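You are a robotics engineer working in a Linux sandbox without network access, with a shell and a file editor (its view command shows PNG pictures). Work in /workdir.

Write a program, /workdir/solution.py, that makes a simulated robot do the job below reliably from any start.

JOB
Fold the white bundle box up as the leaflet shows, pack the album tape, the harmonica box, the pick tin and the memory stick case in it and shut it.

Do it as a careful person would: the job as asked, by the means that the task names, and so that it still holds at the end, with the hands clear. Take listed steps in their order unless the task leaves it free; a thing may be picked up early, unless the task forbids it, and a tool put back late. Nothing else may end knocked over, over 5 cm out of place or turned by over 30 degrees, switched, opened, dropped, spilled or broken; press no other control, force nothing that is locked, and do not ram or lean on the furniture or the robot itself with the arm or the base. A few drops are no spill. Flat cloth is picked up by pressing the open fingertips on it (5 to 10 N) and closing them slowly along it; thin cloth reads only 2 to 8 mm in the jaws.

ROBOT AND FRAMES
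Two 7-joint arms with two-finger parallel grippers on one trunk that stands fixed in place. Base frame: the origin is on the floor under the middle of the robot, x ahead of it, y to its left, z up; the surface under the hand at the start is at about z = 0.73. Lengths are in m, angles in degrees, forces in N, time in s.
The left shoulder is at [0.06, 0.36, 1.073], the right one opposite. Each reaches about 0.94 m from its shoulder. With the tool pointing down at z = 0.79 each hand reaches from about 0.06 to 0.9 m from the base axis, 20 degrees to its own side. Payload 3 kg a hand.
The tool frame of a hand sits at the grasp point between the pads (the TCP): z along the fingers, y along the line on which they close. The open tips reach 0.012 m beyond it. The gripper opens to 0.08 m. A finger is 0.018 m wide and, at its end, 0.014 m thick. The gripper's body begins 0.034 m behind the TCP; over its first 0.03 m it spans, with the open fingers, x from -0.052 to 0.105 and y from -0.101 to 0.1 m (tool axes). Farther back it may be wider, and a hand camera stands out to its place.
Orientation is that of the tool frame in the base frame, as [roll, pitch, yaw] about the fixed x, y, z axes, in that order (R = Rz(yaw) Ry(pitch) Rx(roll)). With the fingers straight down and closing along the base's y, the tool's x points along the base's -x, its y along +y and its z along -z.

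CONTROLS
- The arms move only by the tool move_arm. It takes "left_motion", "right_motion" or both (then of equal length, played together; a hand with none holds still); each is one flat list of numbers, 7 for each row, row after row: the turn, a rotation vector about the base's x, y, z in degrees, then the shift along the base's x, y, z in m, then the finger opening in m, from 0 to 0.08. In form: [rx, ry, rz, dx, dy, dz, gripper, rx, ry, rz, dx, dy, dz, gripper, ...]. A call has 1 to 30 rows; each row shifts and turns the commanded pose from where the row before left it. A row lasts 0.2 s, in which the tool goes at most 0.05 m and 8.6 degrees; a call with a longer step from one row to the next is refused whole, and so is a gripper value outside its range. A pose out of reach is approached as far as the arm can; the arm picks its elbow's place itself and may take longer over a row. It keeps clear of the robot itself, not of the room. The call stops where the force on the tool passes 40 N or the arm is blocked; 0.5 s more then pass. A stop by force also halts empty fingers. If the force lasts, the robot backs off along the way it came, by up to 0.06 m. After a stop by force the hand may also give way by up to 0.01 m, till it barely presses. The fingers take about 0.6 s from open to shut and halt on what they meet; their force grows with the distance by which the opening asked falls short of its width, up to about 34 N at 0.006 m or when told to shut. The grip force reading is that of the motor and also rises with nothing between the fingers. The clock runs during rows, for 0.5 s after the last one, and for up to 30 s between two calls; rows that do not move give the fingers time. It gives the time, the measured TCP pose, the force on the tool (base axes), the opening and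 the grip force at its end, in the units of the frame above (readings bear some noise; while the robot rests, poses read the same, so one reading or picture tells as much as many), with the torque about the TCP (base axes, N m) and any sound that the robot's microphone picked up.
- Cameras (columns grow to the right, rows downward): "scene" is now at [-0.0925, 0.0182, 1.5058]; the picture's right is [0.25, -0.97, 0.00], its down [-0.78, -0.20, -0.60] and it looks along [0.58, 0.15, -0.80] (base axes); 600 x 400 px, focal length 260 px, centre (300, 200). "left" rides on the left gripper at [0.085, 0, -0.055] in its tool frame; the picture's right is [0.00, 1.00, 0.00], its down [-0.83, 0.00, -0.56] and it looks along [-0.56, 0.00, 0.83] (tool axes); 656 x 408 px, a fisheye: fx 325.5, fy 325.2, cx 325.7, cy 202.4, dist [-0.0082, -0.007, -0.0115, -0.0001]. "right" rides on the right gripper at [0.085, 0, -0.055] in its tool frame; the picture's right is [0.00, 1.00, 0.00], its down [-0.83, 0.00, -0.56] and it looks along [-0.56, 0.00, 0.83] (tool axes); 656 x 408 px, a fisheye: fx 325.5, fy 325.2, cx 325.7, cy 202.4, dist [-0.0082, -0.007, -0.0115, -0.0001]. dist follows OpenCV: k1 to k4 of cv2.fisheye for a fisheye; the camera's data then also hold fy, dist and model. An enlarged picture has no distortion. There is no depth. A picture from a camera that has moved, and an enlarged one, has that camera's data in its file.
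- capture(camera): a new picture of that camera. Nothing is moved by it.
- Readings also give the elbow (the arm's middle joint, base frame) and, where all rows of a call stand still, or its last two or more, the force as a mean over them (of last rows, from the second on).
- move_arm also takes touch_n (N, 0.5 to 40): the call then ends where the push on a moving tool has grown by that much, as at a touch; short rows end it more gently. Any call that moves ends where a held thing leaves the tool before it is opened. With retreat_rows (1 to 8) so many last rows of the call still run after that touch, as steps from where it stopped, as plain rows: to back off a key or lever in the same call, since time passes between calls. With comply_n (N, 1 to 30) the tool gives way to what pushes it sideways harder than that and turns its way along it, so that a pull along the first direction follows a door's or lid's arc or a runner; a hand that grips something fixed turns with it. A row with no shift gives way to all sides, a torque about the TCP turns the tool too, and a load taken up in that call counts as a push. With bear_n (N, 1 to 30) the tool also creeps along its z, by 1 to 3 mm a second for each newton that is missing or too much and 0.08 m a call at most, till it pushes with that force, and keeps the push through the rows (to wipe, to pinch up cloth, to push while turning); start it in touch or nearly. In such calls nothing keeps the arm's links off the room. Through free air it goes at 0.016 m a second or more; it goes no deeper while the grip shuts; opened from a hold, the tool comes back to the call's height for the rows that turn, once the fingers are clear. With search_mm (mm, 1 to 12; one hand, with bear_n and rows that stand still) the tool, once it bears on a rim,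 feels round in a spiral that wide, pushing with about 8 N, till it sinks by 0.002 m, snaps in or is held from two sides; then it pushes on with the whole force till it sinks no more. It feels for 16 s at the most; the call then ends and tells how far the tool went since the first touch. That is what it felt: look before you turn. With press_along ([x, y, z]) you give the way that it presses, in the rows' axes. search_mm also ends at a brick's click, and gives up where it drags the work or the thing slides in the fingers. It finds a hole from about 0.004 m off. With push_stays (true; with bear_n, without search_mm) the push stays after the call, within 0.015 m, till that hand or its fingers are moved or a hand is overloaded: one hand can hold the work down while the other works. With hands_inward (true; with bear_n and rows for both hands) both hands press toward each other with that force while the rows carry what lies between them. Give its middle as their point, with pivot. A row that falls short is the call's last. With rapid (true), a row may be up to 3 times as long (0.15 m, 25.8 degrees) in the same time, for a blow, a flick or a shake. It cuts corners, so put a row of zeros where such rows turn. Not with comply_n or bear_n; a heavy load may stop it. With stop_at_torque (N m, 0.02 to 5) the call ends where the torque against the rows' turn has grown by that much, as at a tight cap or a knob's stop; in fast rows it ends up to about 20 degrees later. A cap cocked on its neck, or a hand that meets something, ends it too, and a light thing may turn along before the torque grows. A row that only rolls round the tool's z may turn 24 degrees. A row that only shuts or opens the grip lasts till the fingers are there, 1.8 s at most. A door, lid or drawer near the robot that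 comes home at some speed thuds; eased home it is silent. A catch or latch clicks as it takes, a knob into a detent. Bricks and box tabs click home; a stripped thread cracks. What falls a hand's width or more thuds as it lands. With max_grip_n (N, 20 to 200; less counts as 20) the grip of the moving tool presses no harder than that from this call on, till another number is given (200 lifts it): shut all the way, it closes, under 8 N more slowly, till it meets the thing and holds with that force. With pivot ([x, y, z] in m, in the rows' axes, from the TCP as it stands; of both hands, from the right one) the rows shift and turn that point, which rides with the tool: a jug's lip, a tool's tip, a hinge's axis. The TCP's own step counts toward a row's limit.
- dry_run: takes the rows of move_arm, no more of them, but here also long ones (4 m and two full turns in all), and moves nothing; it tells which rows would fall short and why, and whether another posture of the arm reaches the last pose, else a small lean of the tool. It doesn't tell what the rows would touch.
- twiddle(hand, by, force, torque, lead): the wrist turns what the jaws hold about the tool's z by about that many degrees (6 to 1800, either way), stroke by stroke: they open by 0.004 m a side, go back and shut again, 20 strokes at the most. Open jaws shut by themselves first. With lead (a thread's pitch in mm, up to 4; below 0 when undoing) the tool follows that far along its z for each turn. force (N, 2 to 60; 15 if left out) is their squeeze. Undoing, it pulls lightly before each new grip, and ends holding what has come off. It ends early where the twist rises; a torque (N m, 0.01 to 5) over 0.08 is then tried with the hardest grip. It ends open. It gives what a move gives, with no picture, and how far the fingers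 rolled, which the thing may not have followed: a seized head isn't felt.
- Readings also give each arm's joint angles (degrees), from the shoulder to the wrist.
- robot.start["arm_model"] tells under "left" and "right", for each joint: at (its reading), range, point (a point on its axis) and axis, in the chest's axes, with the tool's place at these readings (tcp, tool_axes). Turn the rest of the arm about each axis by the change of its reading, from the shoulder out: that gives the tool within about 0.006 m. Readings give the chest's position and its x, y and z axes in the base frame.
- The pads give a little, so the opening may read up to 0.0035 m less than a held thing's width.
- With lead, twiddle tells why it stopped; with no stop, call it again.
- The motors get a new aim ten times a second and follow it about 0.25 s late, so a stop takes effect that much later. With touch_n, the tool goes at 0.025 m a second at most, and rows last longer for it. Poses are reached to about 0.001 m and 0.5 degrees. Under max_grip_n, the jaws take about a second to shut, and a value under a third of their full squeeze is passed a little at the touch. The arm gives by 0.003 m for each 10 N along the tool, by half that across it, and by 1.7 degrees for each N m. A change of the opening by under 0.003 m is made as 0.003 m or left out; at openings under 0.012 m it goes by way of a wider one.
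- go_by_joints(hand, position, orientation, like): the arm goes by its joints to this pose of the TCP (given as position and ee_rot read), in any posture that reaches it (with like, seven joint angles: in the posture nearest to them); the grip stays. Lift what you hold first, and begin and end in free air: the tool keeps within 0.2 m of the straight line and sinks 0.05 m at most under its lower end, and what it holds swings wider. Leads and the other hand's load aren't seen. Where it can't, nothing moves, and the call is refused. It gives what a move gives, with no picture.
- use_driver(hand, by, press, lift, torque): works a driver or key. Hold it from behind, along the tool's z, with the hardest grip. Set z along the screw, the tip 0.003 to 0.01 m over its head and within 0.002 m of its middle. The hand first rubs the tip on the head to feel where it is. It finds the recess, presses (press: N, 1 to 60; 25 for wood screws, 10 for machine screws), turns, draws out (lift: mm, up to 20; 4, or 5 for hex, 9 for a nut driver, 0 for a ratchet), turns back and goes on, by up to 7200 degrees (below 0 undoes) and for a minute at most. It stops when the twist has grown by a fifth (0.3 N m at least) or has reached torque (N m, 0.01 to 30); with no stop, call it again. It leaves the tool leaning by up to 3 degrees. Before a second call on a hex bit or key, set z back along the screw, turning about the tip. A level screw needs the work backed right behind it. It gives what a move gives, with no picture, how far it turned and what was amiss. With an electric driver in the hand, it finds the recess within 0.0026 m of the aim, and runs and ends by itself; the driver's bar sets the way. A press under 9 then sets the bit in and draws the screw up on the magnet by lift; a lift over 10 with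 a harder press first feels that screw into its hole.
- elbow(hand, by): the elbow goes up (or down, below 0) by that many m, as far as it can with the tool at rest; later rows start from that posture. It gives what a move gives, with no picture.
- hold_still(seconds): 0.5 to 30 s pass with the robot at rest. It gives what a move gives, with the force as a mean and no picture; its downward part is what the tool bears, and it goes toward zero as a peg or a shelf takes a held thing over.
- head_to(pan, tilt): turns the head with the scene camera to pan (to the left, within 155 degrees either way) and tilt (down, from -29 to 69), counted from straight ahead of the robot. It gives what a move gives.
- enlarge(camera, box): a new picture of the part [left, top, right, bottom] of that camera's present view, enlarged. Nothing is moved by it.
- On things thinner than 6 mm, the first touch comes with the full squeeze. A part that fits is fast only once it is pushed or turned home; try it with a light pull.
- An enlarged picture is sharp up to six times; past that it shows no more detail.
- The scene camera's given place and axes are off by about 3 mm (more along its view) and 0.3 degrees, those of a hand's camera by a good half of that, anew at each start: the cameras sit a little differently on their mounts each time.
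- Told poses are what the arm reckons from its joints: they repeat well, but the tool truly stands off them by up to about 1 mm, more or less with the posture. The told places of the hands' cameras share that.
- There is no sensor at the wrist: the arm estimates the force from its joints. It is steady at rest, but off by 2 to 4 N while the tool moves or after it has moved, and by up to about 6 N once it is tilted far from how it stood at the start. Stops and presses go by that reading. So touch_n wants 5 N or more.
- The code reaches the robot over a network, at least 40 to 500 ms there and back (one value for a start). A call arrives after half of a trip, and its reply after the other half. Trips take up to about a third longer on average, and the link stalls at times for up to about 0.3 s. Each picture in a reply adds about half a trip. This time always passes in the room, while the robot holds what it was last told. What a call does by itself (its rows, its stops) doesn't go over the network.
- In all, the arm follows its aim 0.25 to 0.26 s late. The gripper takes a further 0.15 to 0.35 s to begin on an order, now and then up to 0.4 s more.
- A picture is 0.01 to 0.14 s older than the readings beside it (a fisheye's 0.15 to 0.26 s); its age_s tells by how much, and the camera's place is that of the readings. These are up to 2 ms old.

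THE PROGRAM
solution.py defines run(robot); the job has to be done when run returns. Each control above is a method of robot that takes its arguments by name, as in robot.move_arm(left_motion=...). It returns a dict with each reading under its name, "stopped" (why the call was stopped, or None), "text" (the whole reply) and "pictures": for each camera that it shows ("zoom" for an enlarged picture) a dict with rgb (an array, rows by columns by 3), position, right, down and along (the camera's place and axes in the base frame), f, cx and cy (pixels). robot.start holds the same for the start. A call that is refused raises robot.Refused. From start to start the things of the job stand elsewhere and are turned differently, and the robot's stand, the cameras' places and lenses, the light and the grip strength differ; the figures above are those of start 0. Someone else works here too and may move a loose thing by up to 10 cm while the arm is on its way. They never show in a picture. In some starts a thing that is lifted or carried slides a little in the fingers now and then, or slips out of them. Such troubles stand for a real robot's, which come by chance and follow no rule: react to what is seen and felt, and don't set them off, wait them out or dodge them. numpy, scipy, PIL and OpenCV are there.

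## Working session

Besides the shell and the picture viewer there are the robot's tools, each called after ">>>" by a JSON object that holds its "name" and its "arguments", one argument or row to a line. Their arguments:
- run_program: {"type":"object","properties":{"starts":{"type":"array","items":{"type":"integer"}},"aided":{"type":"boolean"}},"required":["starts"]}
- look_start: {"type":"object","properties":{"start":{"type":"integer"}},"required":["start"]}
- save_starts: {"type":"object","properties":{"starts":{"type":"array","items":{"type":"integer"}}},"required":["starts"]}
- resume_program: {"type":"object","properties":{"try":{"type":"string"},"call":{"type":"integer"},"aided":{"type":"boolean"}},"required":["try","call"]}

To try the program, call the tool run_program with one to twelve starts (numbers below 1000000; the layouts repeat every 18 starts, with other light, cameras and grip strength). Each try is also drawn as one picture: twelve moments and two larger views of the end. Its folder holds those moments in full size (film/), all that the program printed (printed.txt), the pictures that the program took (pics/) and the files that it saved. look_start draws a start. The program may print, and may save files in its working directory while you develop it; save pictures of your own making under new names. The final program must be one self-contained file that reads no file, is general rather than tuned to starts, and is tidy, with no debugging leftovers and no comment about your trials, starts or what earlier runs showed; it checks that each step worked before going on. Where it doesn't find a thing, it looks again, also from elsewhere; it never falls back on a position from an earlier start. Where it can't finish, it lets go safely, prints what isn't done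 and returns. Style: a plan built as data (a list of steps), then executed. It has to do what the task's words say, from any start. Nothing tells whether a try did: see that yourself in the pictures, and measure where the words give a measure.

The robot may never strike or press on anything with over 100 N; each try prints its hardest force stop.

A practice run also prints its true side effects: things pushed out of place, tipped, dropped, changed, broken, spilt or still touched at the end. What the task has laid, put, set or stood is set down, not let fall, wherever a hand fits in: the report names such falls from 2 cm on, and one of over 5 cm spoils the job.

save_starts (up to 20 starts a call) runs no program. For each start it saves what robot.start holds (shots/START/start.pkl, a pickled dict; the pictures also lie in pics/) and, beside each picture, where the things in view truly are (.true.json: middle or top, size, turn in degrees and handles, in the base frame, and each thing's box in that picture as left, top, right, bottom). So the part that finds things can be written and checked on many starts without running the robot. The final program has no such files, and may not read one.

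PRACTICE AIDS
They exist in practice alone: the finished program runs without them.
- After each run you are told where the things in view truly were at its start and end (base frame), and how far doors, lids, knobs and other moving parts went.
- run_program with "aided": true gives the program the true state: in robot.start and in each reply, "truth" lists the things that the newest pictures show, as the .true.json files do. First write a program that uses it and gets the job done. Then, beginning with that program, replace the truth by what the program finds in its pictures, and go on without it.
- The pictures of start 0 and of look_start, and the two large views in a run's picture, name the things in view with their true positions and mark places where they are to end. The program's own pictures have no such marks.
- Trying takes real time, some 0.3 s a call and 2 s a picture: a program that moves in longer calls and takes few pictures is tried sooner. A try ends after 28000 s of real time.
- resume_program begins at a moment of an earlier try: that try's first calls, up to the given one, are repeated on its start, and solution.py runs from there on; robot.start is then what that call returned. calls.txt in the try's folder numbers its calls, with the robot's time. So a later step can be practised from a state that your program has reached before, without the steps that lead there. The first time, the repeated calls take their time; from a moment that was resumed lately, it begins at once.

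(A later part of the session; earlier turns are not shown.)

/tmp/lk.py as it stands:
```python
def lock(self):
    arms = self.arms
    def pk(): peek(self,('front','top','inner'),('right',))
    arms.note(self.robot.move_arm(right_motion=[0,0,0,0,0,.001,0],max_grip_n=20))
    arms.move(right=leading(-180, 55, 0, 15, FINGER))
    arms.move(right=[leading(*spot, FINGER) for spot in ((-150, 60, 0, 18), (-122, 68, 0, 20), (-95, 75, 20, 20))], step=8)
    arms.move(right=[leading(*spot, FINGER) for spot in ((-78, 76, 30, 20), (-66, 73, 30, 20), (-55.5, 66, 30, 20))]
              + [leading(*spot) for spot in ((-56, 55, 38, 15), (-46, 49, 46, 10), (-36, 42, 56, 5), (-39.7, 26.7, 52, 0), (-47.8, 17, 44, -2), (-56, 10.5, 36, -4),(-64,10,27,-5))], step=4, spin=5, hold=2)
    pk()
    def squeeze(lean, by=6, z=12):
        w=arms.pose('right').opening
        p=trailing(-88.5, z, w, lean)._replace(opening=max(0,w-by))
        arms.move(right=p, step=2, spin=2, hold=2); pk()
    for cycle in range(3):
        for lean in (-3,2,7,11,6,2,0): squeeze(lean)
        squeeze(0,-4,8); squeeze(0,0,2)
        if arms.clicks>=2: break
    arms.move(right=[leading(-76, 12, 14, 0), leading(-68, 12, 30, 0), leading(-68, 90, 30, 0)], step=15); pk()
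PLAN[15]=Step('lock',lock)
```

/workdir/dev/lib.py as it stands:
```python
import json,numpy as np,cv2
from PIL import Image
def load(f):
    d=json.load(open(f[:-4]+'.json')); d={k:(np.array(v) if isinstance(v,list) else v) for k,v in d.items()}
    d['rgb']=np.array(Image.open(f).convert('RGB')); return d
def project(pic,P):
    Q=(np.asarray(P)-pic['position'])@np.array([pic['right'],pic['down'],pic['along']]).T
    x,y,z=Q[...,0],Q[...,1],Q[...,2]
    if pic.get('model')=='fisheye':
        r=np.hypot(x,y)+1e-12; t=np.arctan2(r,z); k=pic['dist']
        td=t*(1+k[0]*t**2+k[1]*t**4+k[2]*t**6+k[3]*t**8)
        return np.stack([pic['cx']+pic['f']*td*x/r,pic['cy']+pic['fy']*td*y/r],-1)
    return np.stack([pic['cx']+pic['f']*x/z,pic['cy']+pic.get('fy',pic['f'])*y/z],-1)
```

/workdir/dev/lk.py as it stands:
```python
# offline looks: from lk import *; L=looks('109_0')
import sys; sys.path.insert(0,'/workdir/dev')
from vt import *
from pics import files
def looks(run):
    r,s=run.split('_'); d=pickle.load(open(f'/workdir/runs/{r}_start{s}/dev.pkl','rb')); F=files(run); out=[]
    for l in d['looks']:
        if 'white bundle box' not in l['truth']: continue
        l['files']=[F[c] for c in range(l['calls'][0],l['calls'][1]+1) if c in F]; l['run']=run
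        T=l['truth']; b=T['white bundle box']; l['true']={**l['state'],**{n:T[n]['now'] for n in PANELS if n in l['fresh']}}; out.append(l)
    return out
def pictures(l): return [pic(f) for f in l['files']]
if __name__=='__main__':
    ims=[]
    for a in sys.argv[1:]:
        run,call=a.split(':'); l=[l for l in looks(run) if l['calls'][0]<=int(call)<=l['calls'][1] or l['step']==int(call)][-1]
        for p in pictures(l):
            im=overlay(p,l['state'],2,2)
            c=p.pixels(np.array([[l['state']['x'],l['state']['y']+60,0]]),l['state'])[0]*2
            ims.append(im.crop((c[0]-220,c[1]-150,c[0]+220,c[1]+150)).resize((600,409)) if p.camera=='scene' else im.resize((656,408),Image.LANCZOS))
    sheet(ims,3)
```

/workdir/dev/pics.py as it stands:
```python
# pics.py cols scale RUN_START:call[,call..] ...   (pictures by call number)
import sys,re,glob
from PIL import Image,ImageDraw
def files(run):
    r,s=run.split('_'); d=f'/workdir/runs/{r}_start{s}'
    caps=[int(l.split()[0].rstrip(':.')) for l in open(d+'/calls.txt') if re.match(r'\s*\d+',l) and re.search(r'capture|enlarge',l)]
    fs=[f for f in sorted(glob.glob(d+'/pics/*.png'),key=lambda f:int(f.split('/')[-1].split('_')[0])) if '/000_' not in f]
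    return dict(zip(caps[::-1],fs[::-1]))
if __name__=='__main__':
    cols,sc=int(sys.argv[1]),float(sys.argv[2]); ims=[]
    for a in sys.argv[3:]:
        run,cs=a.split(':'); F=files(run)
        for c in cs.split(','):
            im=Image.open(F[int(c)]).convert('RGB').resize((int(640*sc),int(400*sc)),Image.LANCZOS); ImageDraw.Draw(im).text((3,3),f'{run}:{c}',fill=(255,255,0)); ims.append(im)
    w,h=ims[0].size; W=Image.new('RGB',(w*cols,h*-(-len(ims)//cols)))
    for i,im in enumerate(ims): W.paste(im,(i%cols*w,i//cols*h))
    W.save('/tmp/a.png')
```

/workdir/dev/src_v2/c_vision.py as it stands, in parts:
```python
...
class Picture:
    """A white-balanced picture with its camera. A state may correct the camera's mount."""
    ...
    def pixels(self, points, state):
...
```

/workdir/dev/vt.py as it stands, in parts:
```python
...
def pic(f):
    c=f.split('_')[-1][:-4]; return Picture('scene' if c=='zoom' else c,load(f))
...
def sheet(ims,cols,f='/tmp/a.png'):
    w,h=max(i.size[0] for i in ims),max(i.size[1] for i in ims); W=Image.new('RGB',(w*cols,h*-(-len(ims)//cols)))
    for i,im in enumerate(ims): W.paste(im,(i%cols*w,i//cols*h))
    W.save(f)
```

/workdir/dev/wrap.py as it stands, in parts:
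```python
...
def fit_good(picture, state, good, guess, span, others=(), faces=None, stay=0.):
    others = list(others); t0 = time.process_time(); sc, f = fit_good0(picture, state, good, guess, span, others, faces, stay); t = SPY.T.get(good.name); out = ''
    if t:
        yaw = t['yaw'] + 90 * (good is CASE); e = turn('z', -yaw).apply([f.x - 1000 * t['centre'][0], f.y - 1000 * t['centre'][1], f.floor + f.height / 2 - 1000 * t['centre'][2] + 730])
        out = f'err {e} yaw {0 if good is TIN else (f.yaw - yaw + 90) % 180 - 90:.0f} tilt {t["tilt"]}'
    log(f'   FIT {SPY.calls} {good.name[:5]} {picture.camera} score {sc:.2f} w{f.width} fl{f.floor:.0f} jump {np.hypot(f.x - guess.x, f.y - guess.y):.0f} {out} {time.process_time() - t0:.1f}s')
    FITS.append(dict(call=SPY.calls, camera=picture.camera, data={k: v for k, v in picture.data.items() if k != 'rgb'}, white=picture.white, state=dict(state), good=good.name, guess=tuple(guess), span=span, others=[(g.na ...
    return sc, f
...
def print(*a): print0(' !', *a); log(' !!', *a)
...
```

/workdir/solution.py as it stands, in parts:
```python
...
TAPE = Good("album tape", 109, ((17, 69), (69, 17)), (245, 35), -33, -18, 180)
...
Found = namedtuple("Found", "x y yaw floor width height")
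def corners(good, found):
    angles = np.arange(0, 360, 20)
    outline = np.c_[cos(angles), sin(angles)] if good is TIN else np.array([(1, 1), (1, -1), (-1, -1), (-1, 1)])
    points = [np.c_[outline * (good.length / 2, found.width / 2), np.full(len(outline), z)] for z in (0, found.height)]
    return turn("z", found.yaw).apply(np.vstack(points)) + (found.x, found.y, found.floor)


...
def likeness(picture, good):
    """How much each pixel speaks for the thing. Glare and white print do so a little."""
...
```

View /tmp/a.png

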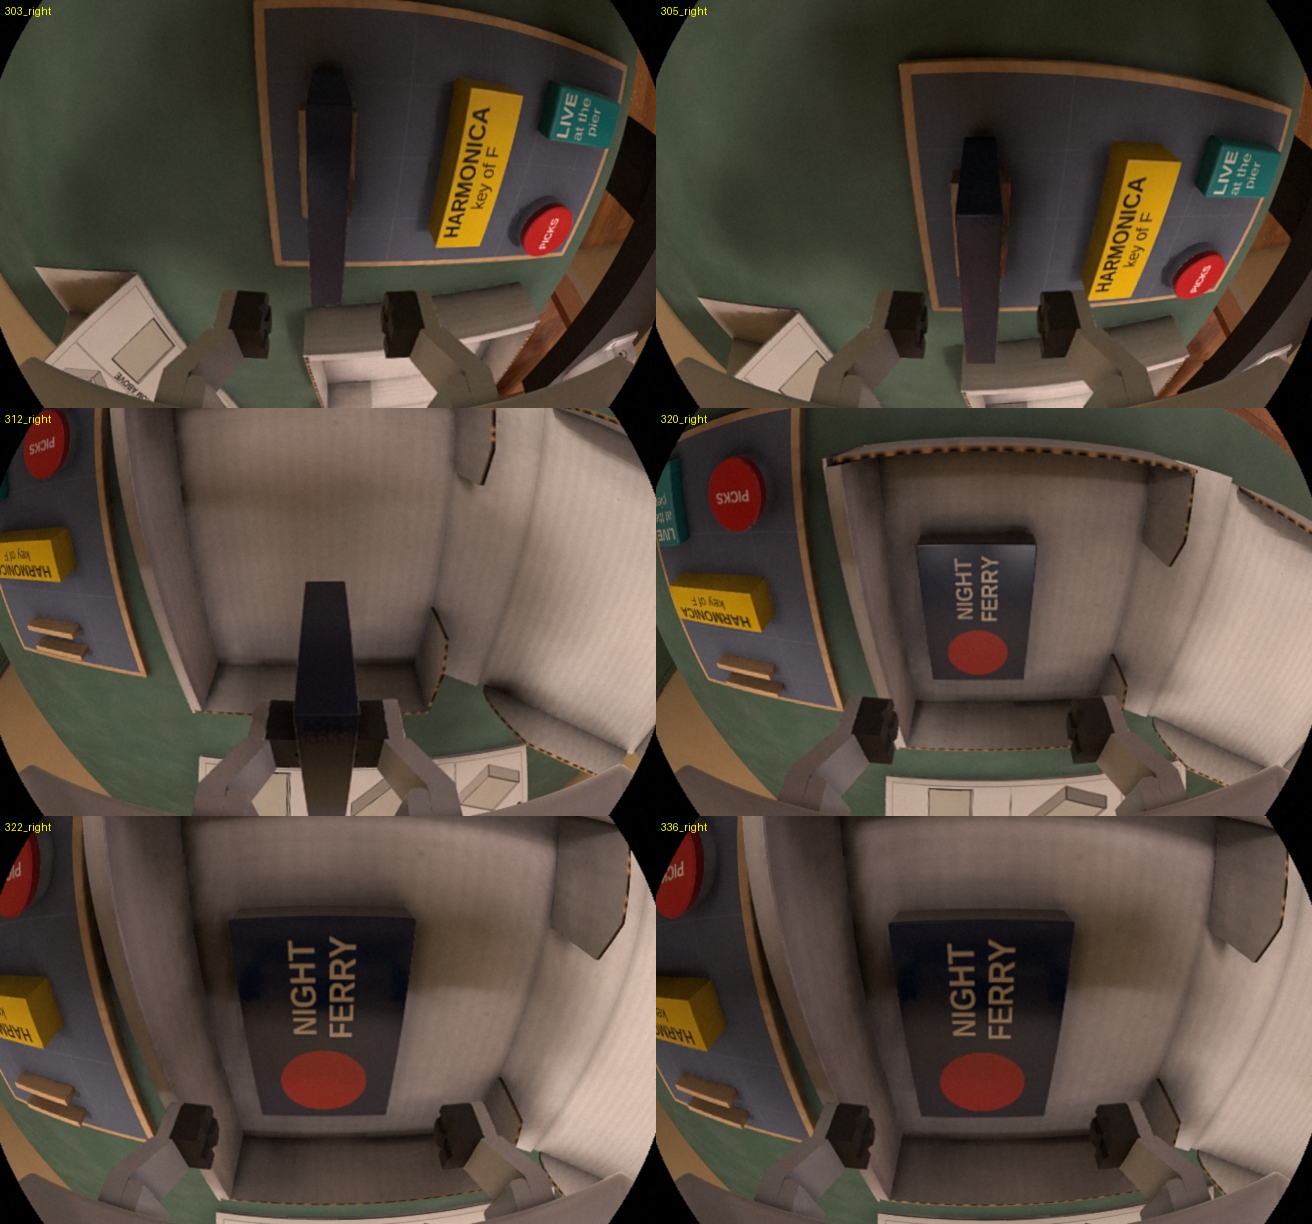

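```bash
cd /workdir/dev; export OMP_NUM_THREADS=1; ls; cat ft.py | head -60; ls ../runs/125_start216/pics | head -12 | tr '\n' ' '
```

```text
build.py
chk.py
dst.py
ed.py
final_v1.py
final_v2.py
ft.py
ft2.py
ft3.py
gaps.py
gcol.py
geo0.py
gload.py
gt.py
jg.py
kin.py
layouts.pkl
lg.sh
lib.py
lk.py
lk2.py
lk3.py
lp.sh
lt.py
mk.sh
ne.py
pics.py
rect18.py
scan.py
seg.sh
sheet.py
sim.py
src
src_v1
src_v2
static.py
vt.py
wrap.py
x_dry.py
xbase.py
# failure-detection tests: wrong (success) guess on looks in which the crease is still low
from lk import *
from lt import prep,short
CASES={7:('near side',82),24:('near wing',92),13:('far front ear',87),10:('far back ear',87),12:('near front ear',87),14:('front',31)}
def manual():
    L=looks('120_115'); base=[l for l in L if l['step']==8][0]['state']; F=files('119_115'); out=[]
    for calls,cr,extra,op in (((84,85,86),{'near side':82},{},76),((92,93,94),{'near side':82},{},76),((109,110),{'near back ear':87,'near side':66},{},80),((122,123),{'far side':90,'near side':90},{'far back ear':87},36),((127,128),{'near front ear':87,'near side':90},{'far back ear':87,'far side':90},30)):
        ps=[pic(F[c]) for c in calls]
        for p in ps:
            if p.camera!='scene': p.hide_fingers(op)
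        f=fit_creases(ps,{**base,'x':402,**extra,**cr},cr); print(calls,f.agreeing,f.conflicting,{short(n):(round(f.state[n]),round(f.doubt[n])) for n in cr},np.array([f.state[k] for k in('x','y','yaw')]))
    for l in looks('115_43'):
        if l['step']==7:
            f=fit_creases(prep(l),l['guess'],l['creases']); print('43',f.agreeing,f.conflicting,round(f.state['far side']),round(f.doubt['far side']),l['truth']['far side']['now'])
if __name__=='__main__':
    manual()
    for a in sys.argv[1:]:
        s=a
        for l in looks(a):
            if l['step'] in CASES and len(l['creases'])<3:
                n,g=CASES[l['step']]; t0=time.process_time(); f=fit_creases(prep(l),{**l['state'],n:g},{n:g})
                s+=f" {short(n)}={f.state[n]:.0f}~{f.doubt[n]:.0f}/{l['truth'][n]['now']:.0f}" 
        print(s)
000_left.json 000_left.png 000_right.json 000_right.png 000_scene.json 000_scene.png 001_scene.json 001_scene.png 002_left.json 002_left.png 003_right.json 003_right.png 
```

```bash
cd /workdir/dev; cat lk.py gt.py gload.py | head -120
```

```text
# offline looks: from lk import *; L=looks('109_0')
import sys; sys.path.insert(0,'/workdir/dev')
from vt import *
from pics import files
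def looks(run):
    r,s=run.split('_'); d=pickle.load(open(f'/workdir/runs/{r}_start{s}/dev.pkl','rb')); F=files(run); out=[]
    for l in d['looks']:
        if 'white bundle box' not in l['truth']: continue
        l['files']=[F[c] for c in range(l['calls'][0],l['calls'][1]+1) if c in F]; l['run']=run
        T=l['truth']; b=T['white bundle box']; l['true']={**l['state'],**{n:T[n]['now'] for n in PANELS if n in l['fresh']}}; out.append(l)
    return out
def pictures(l): return [pic(f) for f in l['files']]
if __name__=='__main__':
    ims=[]
    for a in sys.argv[1:]:
        run,call=a.split(':'); l=[l for l in looks(run) if l['calls'][0]<=int(call)<=l['calls'][1] or l['step']==int(call)][-1]
        for p in pictures(l):
            im=overlay(p,l['state'],2,2)
            c=p.pixels(np.array([[l['state']['x'],l['state']['y']+60,0]]),l['state'])[0]*2
            ims.append(im.crop((c[0]-220,c[1]-150,c[0]+220,c[1]+150)).resize((600,409)) if p.camera=='scene' else im.resize((656,408),Image.LANCZOS))
    sheet(ims,3)
import sys; exec(open('/workdir/dev/gcol.py').read().split("if __name__")[0])
def tf(T,g):
    t=T[g.name]; return Found(1000*t['centre'][0],1000*t['centre'][1],t['yaw']+90*(g is CASE),9,*g.faces[0])
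def err(f,t,g):
    e=turn('z',-t.yaw).apply([f.x-t.x,f.y-t.y,0]); return f'{e[0]:.0f},{e[1]:.0f},{0 if g is TIN else (f.yaw-t.yaw+90)%180-90:.0f}'+('!' if f.width!=t.width else '')
if __name__=='__main__':
  for i in range(18):
    s=pickle.load(open(f'/workdir/shots/{i}/start.pkl','rb')); T=truth(i); out=f'{i:2}'; t0=time.time()
    for c in('scene','right'):
        p=Picture(c,s['pictures'][c]); oth=[]; out+=' |'
        for g in GOODS:
            t=tf(T,g); px=p.pixels(corners(g,t),{})
            if (px<0).any(): out+=' '*16; continue
            sc,f=fit_good(p,{},g,Found(500,-130,0,9,0,0) if c=='scene' else t._replace(x=t.x+50,y=t.y-40,yaw=0),330 if c=='scene' else 130,oth); oth.append((g,f))
            out+=f' {sc:.2f} {err(f,t,g):10}'
    print(out,f'{time.time()-t0:.1f}s')
exec(open('/workdir/dev/gt.py').read().split("if __name__=='__main__':\n  for")[0])
def load(run):
    out=[]; d=pickle.load(open(f'/workdir/runs/{run}/dev.pkl','rb'))
    js={}
    for f in glob.glob(f'/workdir/runs/{run}/pics/*.json'):
        if 'true' not in f: js[f]=json.load(open(f))
    for r in d['fits']:
        c=[f for f in js if r['camera'] in f and np.allclose(js[f]['position'],r['data']['position'],atol=2e-4)]
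        if not c: continue
        c=min(c,key=lambda f:abs(int(f.split('/')[-1][:3])-r['call']))
        r['picture']=Picture(r['camera'],{**r['data'],'rgb':np.asarray(Image.open(c[:-4]+'png').convert('RGB'))},r['white']); G={g.name:g for g in GOODS}
        r['good']=G[r['good']]; r['others']=[(G[n],Found(*x)) for n,x in r['others']]; r['guess']=Found(*r['guess']); r['run']=run; out.append(r)
    return out
```

```bash
cd /workdir/dev; export OMP_NUM_THREADS=1; cat vt.py | head -40; cat > /tmp/t216.py <<'E'
import sys; sys.path.insert(0,'/workdir/dev')
from vt import *
D='/workdir/runs/125_start216/pics/'
import os
print([f for f in sorted(os.listdir(D)) if 'right.png' in f][:8])
w=pic(D+sorted(f for f in os.listdir(D) if 'right.png' in f)[4]).white; print(w)
t=Found(609,-96,-91,9,17,69); ims=[]
for n in ('301','303','305'):
    p0=pic(D+n+'_right.png'); p=Picture('right',p0.data,w)
    sc,f=fit_good(p,{},TAPE,t,130); print(n,round(sc,2),np.round(f,1), 'true:',round(fit_good(p,{},TAPE,t,0,stay=5)[0]-5,2))
    ev=likeness(p,TAPE); im=Image.fromarray(np.uint8(np.clip(p.rgb*1.5,0,255))); e=Image.fromarray(np.uint8(255*ev)).convert('RGB')
    for k in (im,e):
        d=ImageDraw.Draw(k)
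        for F,c in ((t,'lime'),(f,'red')):
            h=cv2.convexHull(p.pixels(corners(TAPE,F),{}).astype(np.float32))[:,0]; d.polygon([tuple(x) for x in h],outline=c)
    ims+=[im,e]
sheet(ims,2)
E
python3 /tmp/t216.py
```

```text
import sys,json,glob,pickle,time
sys.path.insert(0,'/workdir/dev')
from lib import load
for f in sorted(glob.glob('/workdir/dev/src/[a-d]*.py')): exec(compile(open(f).read(),f,'exec'))
from PIL import Image,ImageDraw
np.set_printoptions(precision=1,suppress=True,linewidth=200)
def pic(f):
    c=f.split('_')[-1][:-4]; return Picture('scene' if c=='zoom' else c,load(f))
def overlay(p,state,reach=2,k=2):
    im=Image.fromarray(np.clip(p.rgb,0,255).astype('uint8')).resize((p.rgb.shape[1]*k,p.rgb.shape[0]*k),Image.BICUBIC); d=ImageDraw.Draw(im)
    m=edge_marks(placed_panels(state))
    for (i,o,_),c in zip(visible_marks(p,state),('red','blue')):
        for x,y in (p.pixels(mark_places(m,i,o),state)+.5)*k: d.ellipse([x-1.5,y-1.5,x+1.5,y+1.5],fill=c)
    for e,c in zip(measure_edges(p,state,reach),('yellow','cyan')):
        for x,y in (e.pixel+.5)*k: d.ellipse([x-1,y-1,x+1,y+1],fill=c)
    return im
def truth(i): return {t['name']:t for c in('scene','left','right') for t in json.load(open(f'/workdir/shots/{i}/pics/000_{c}.true.json'))['things']}
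def mounts(*cams): return mount_spreads(cams)
def sheet(ims,cols,f='/tmp/a.png'):
    w,h=max(i.size[0] for i in ims),max(i.size[1] for i in ims); W=Image.new('RGB',(w*cols,h*-(-len(ims)//cols)))
    for i,im in enumerate(ims): W.paste(im,(i%cols*w,i//cols*h))
    W.save(f)
['000_right.png', '003_right.png', '008_right.png', '016_right.png', '024_right.png', '027_right.png', '035_right.png', '062_right.png']
[176.3 150.9 139.7]Traceback (most recent call last):
  File "/tmp/t216.py", line 7, in <module>
    t=Found(609,-96,-91,9,17,69); ims=[]
      ^^^^^
NameError: name 'Found' is not defined. Did you mean: 'round'?
```

View /tmp/a.png

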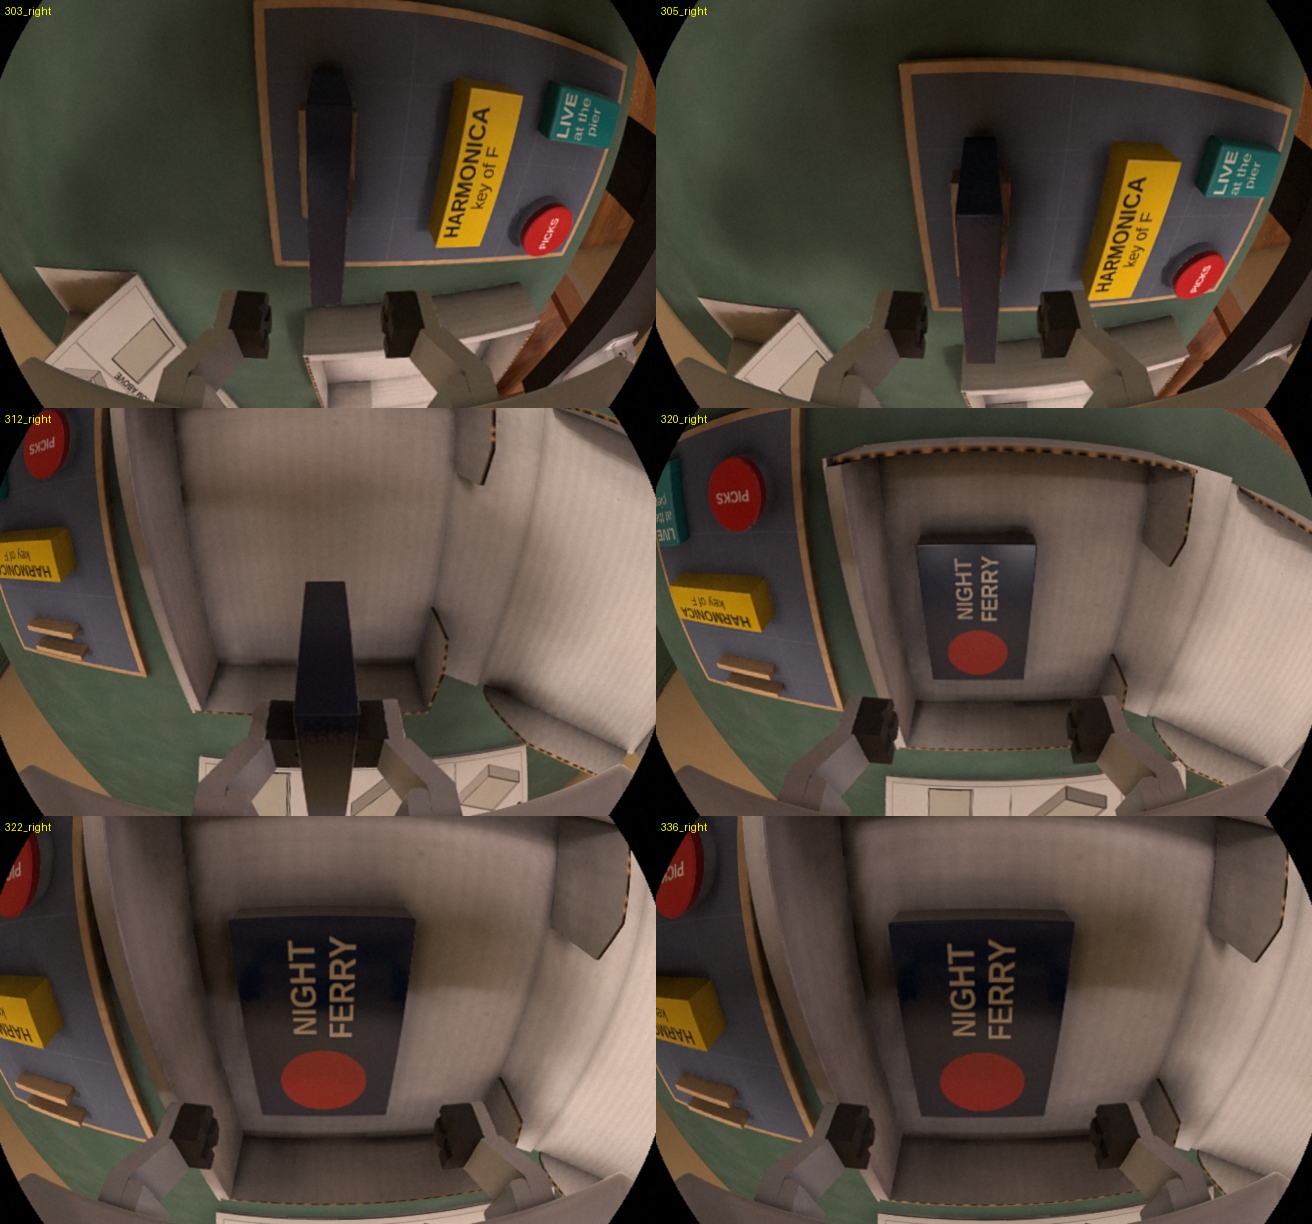

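```bash
cd /workdir/dev; export OMP_NUM_THREADS=1; sed -i "s#^from vt import \*#exec(open('/workdir/dev/vt.py').read().replace('[a-d]','[a-e]'))#" /tmp/t216.py; python3 /tmp/t216.py
```

```text
['000_right.png', '003_right.png', '008_right.png', '016_right.png', '024_right.png', '027_right.png', '035_right.png', '062_right.png']
[176.3 150.9 139.7]
301 1.06 [ 608 -126  -92    9   17   69] true: 0.99
303 1.08 [ 609 -127  -90    9   17   69] true: 0.97
305 0.69 [ 602 -137  -92    9   69   17] true: 0.94
```

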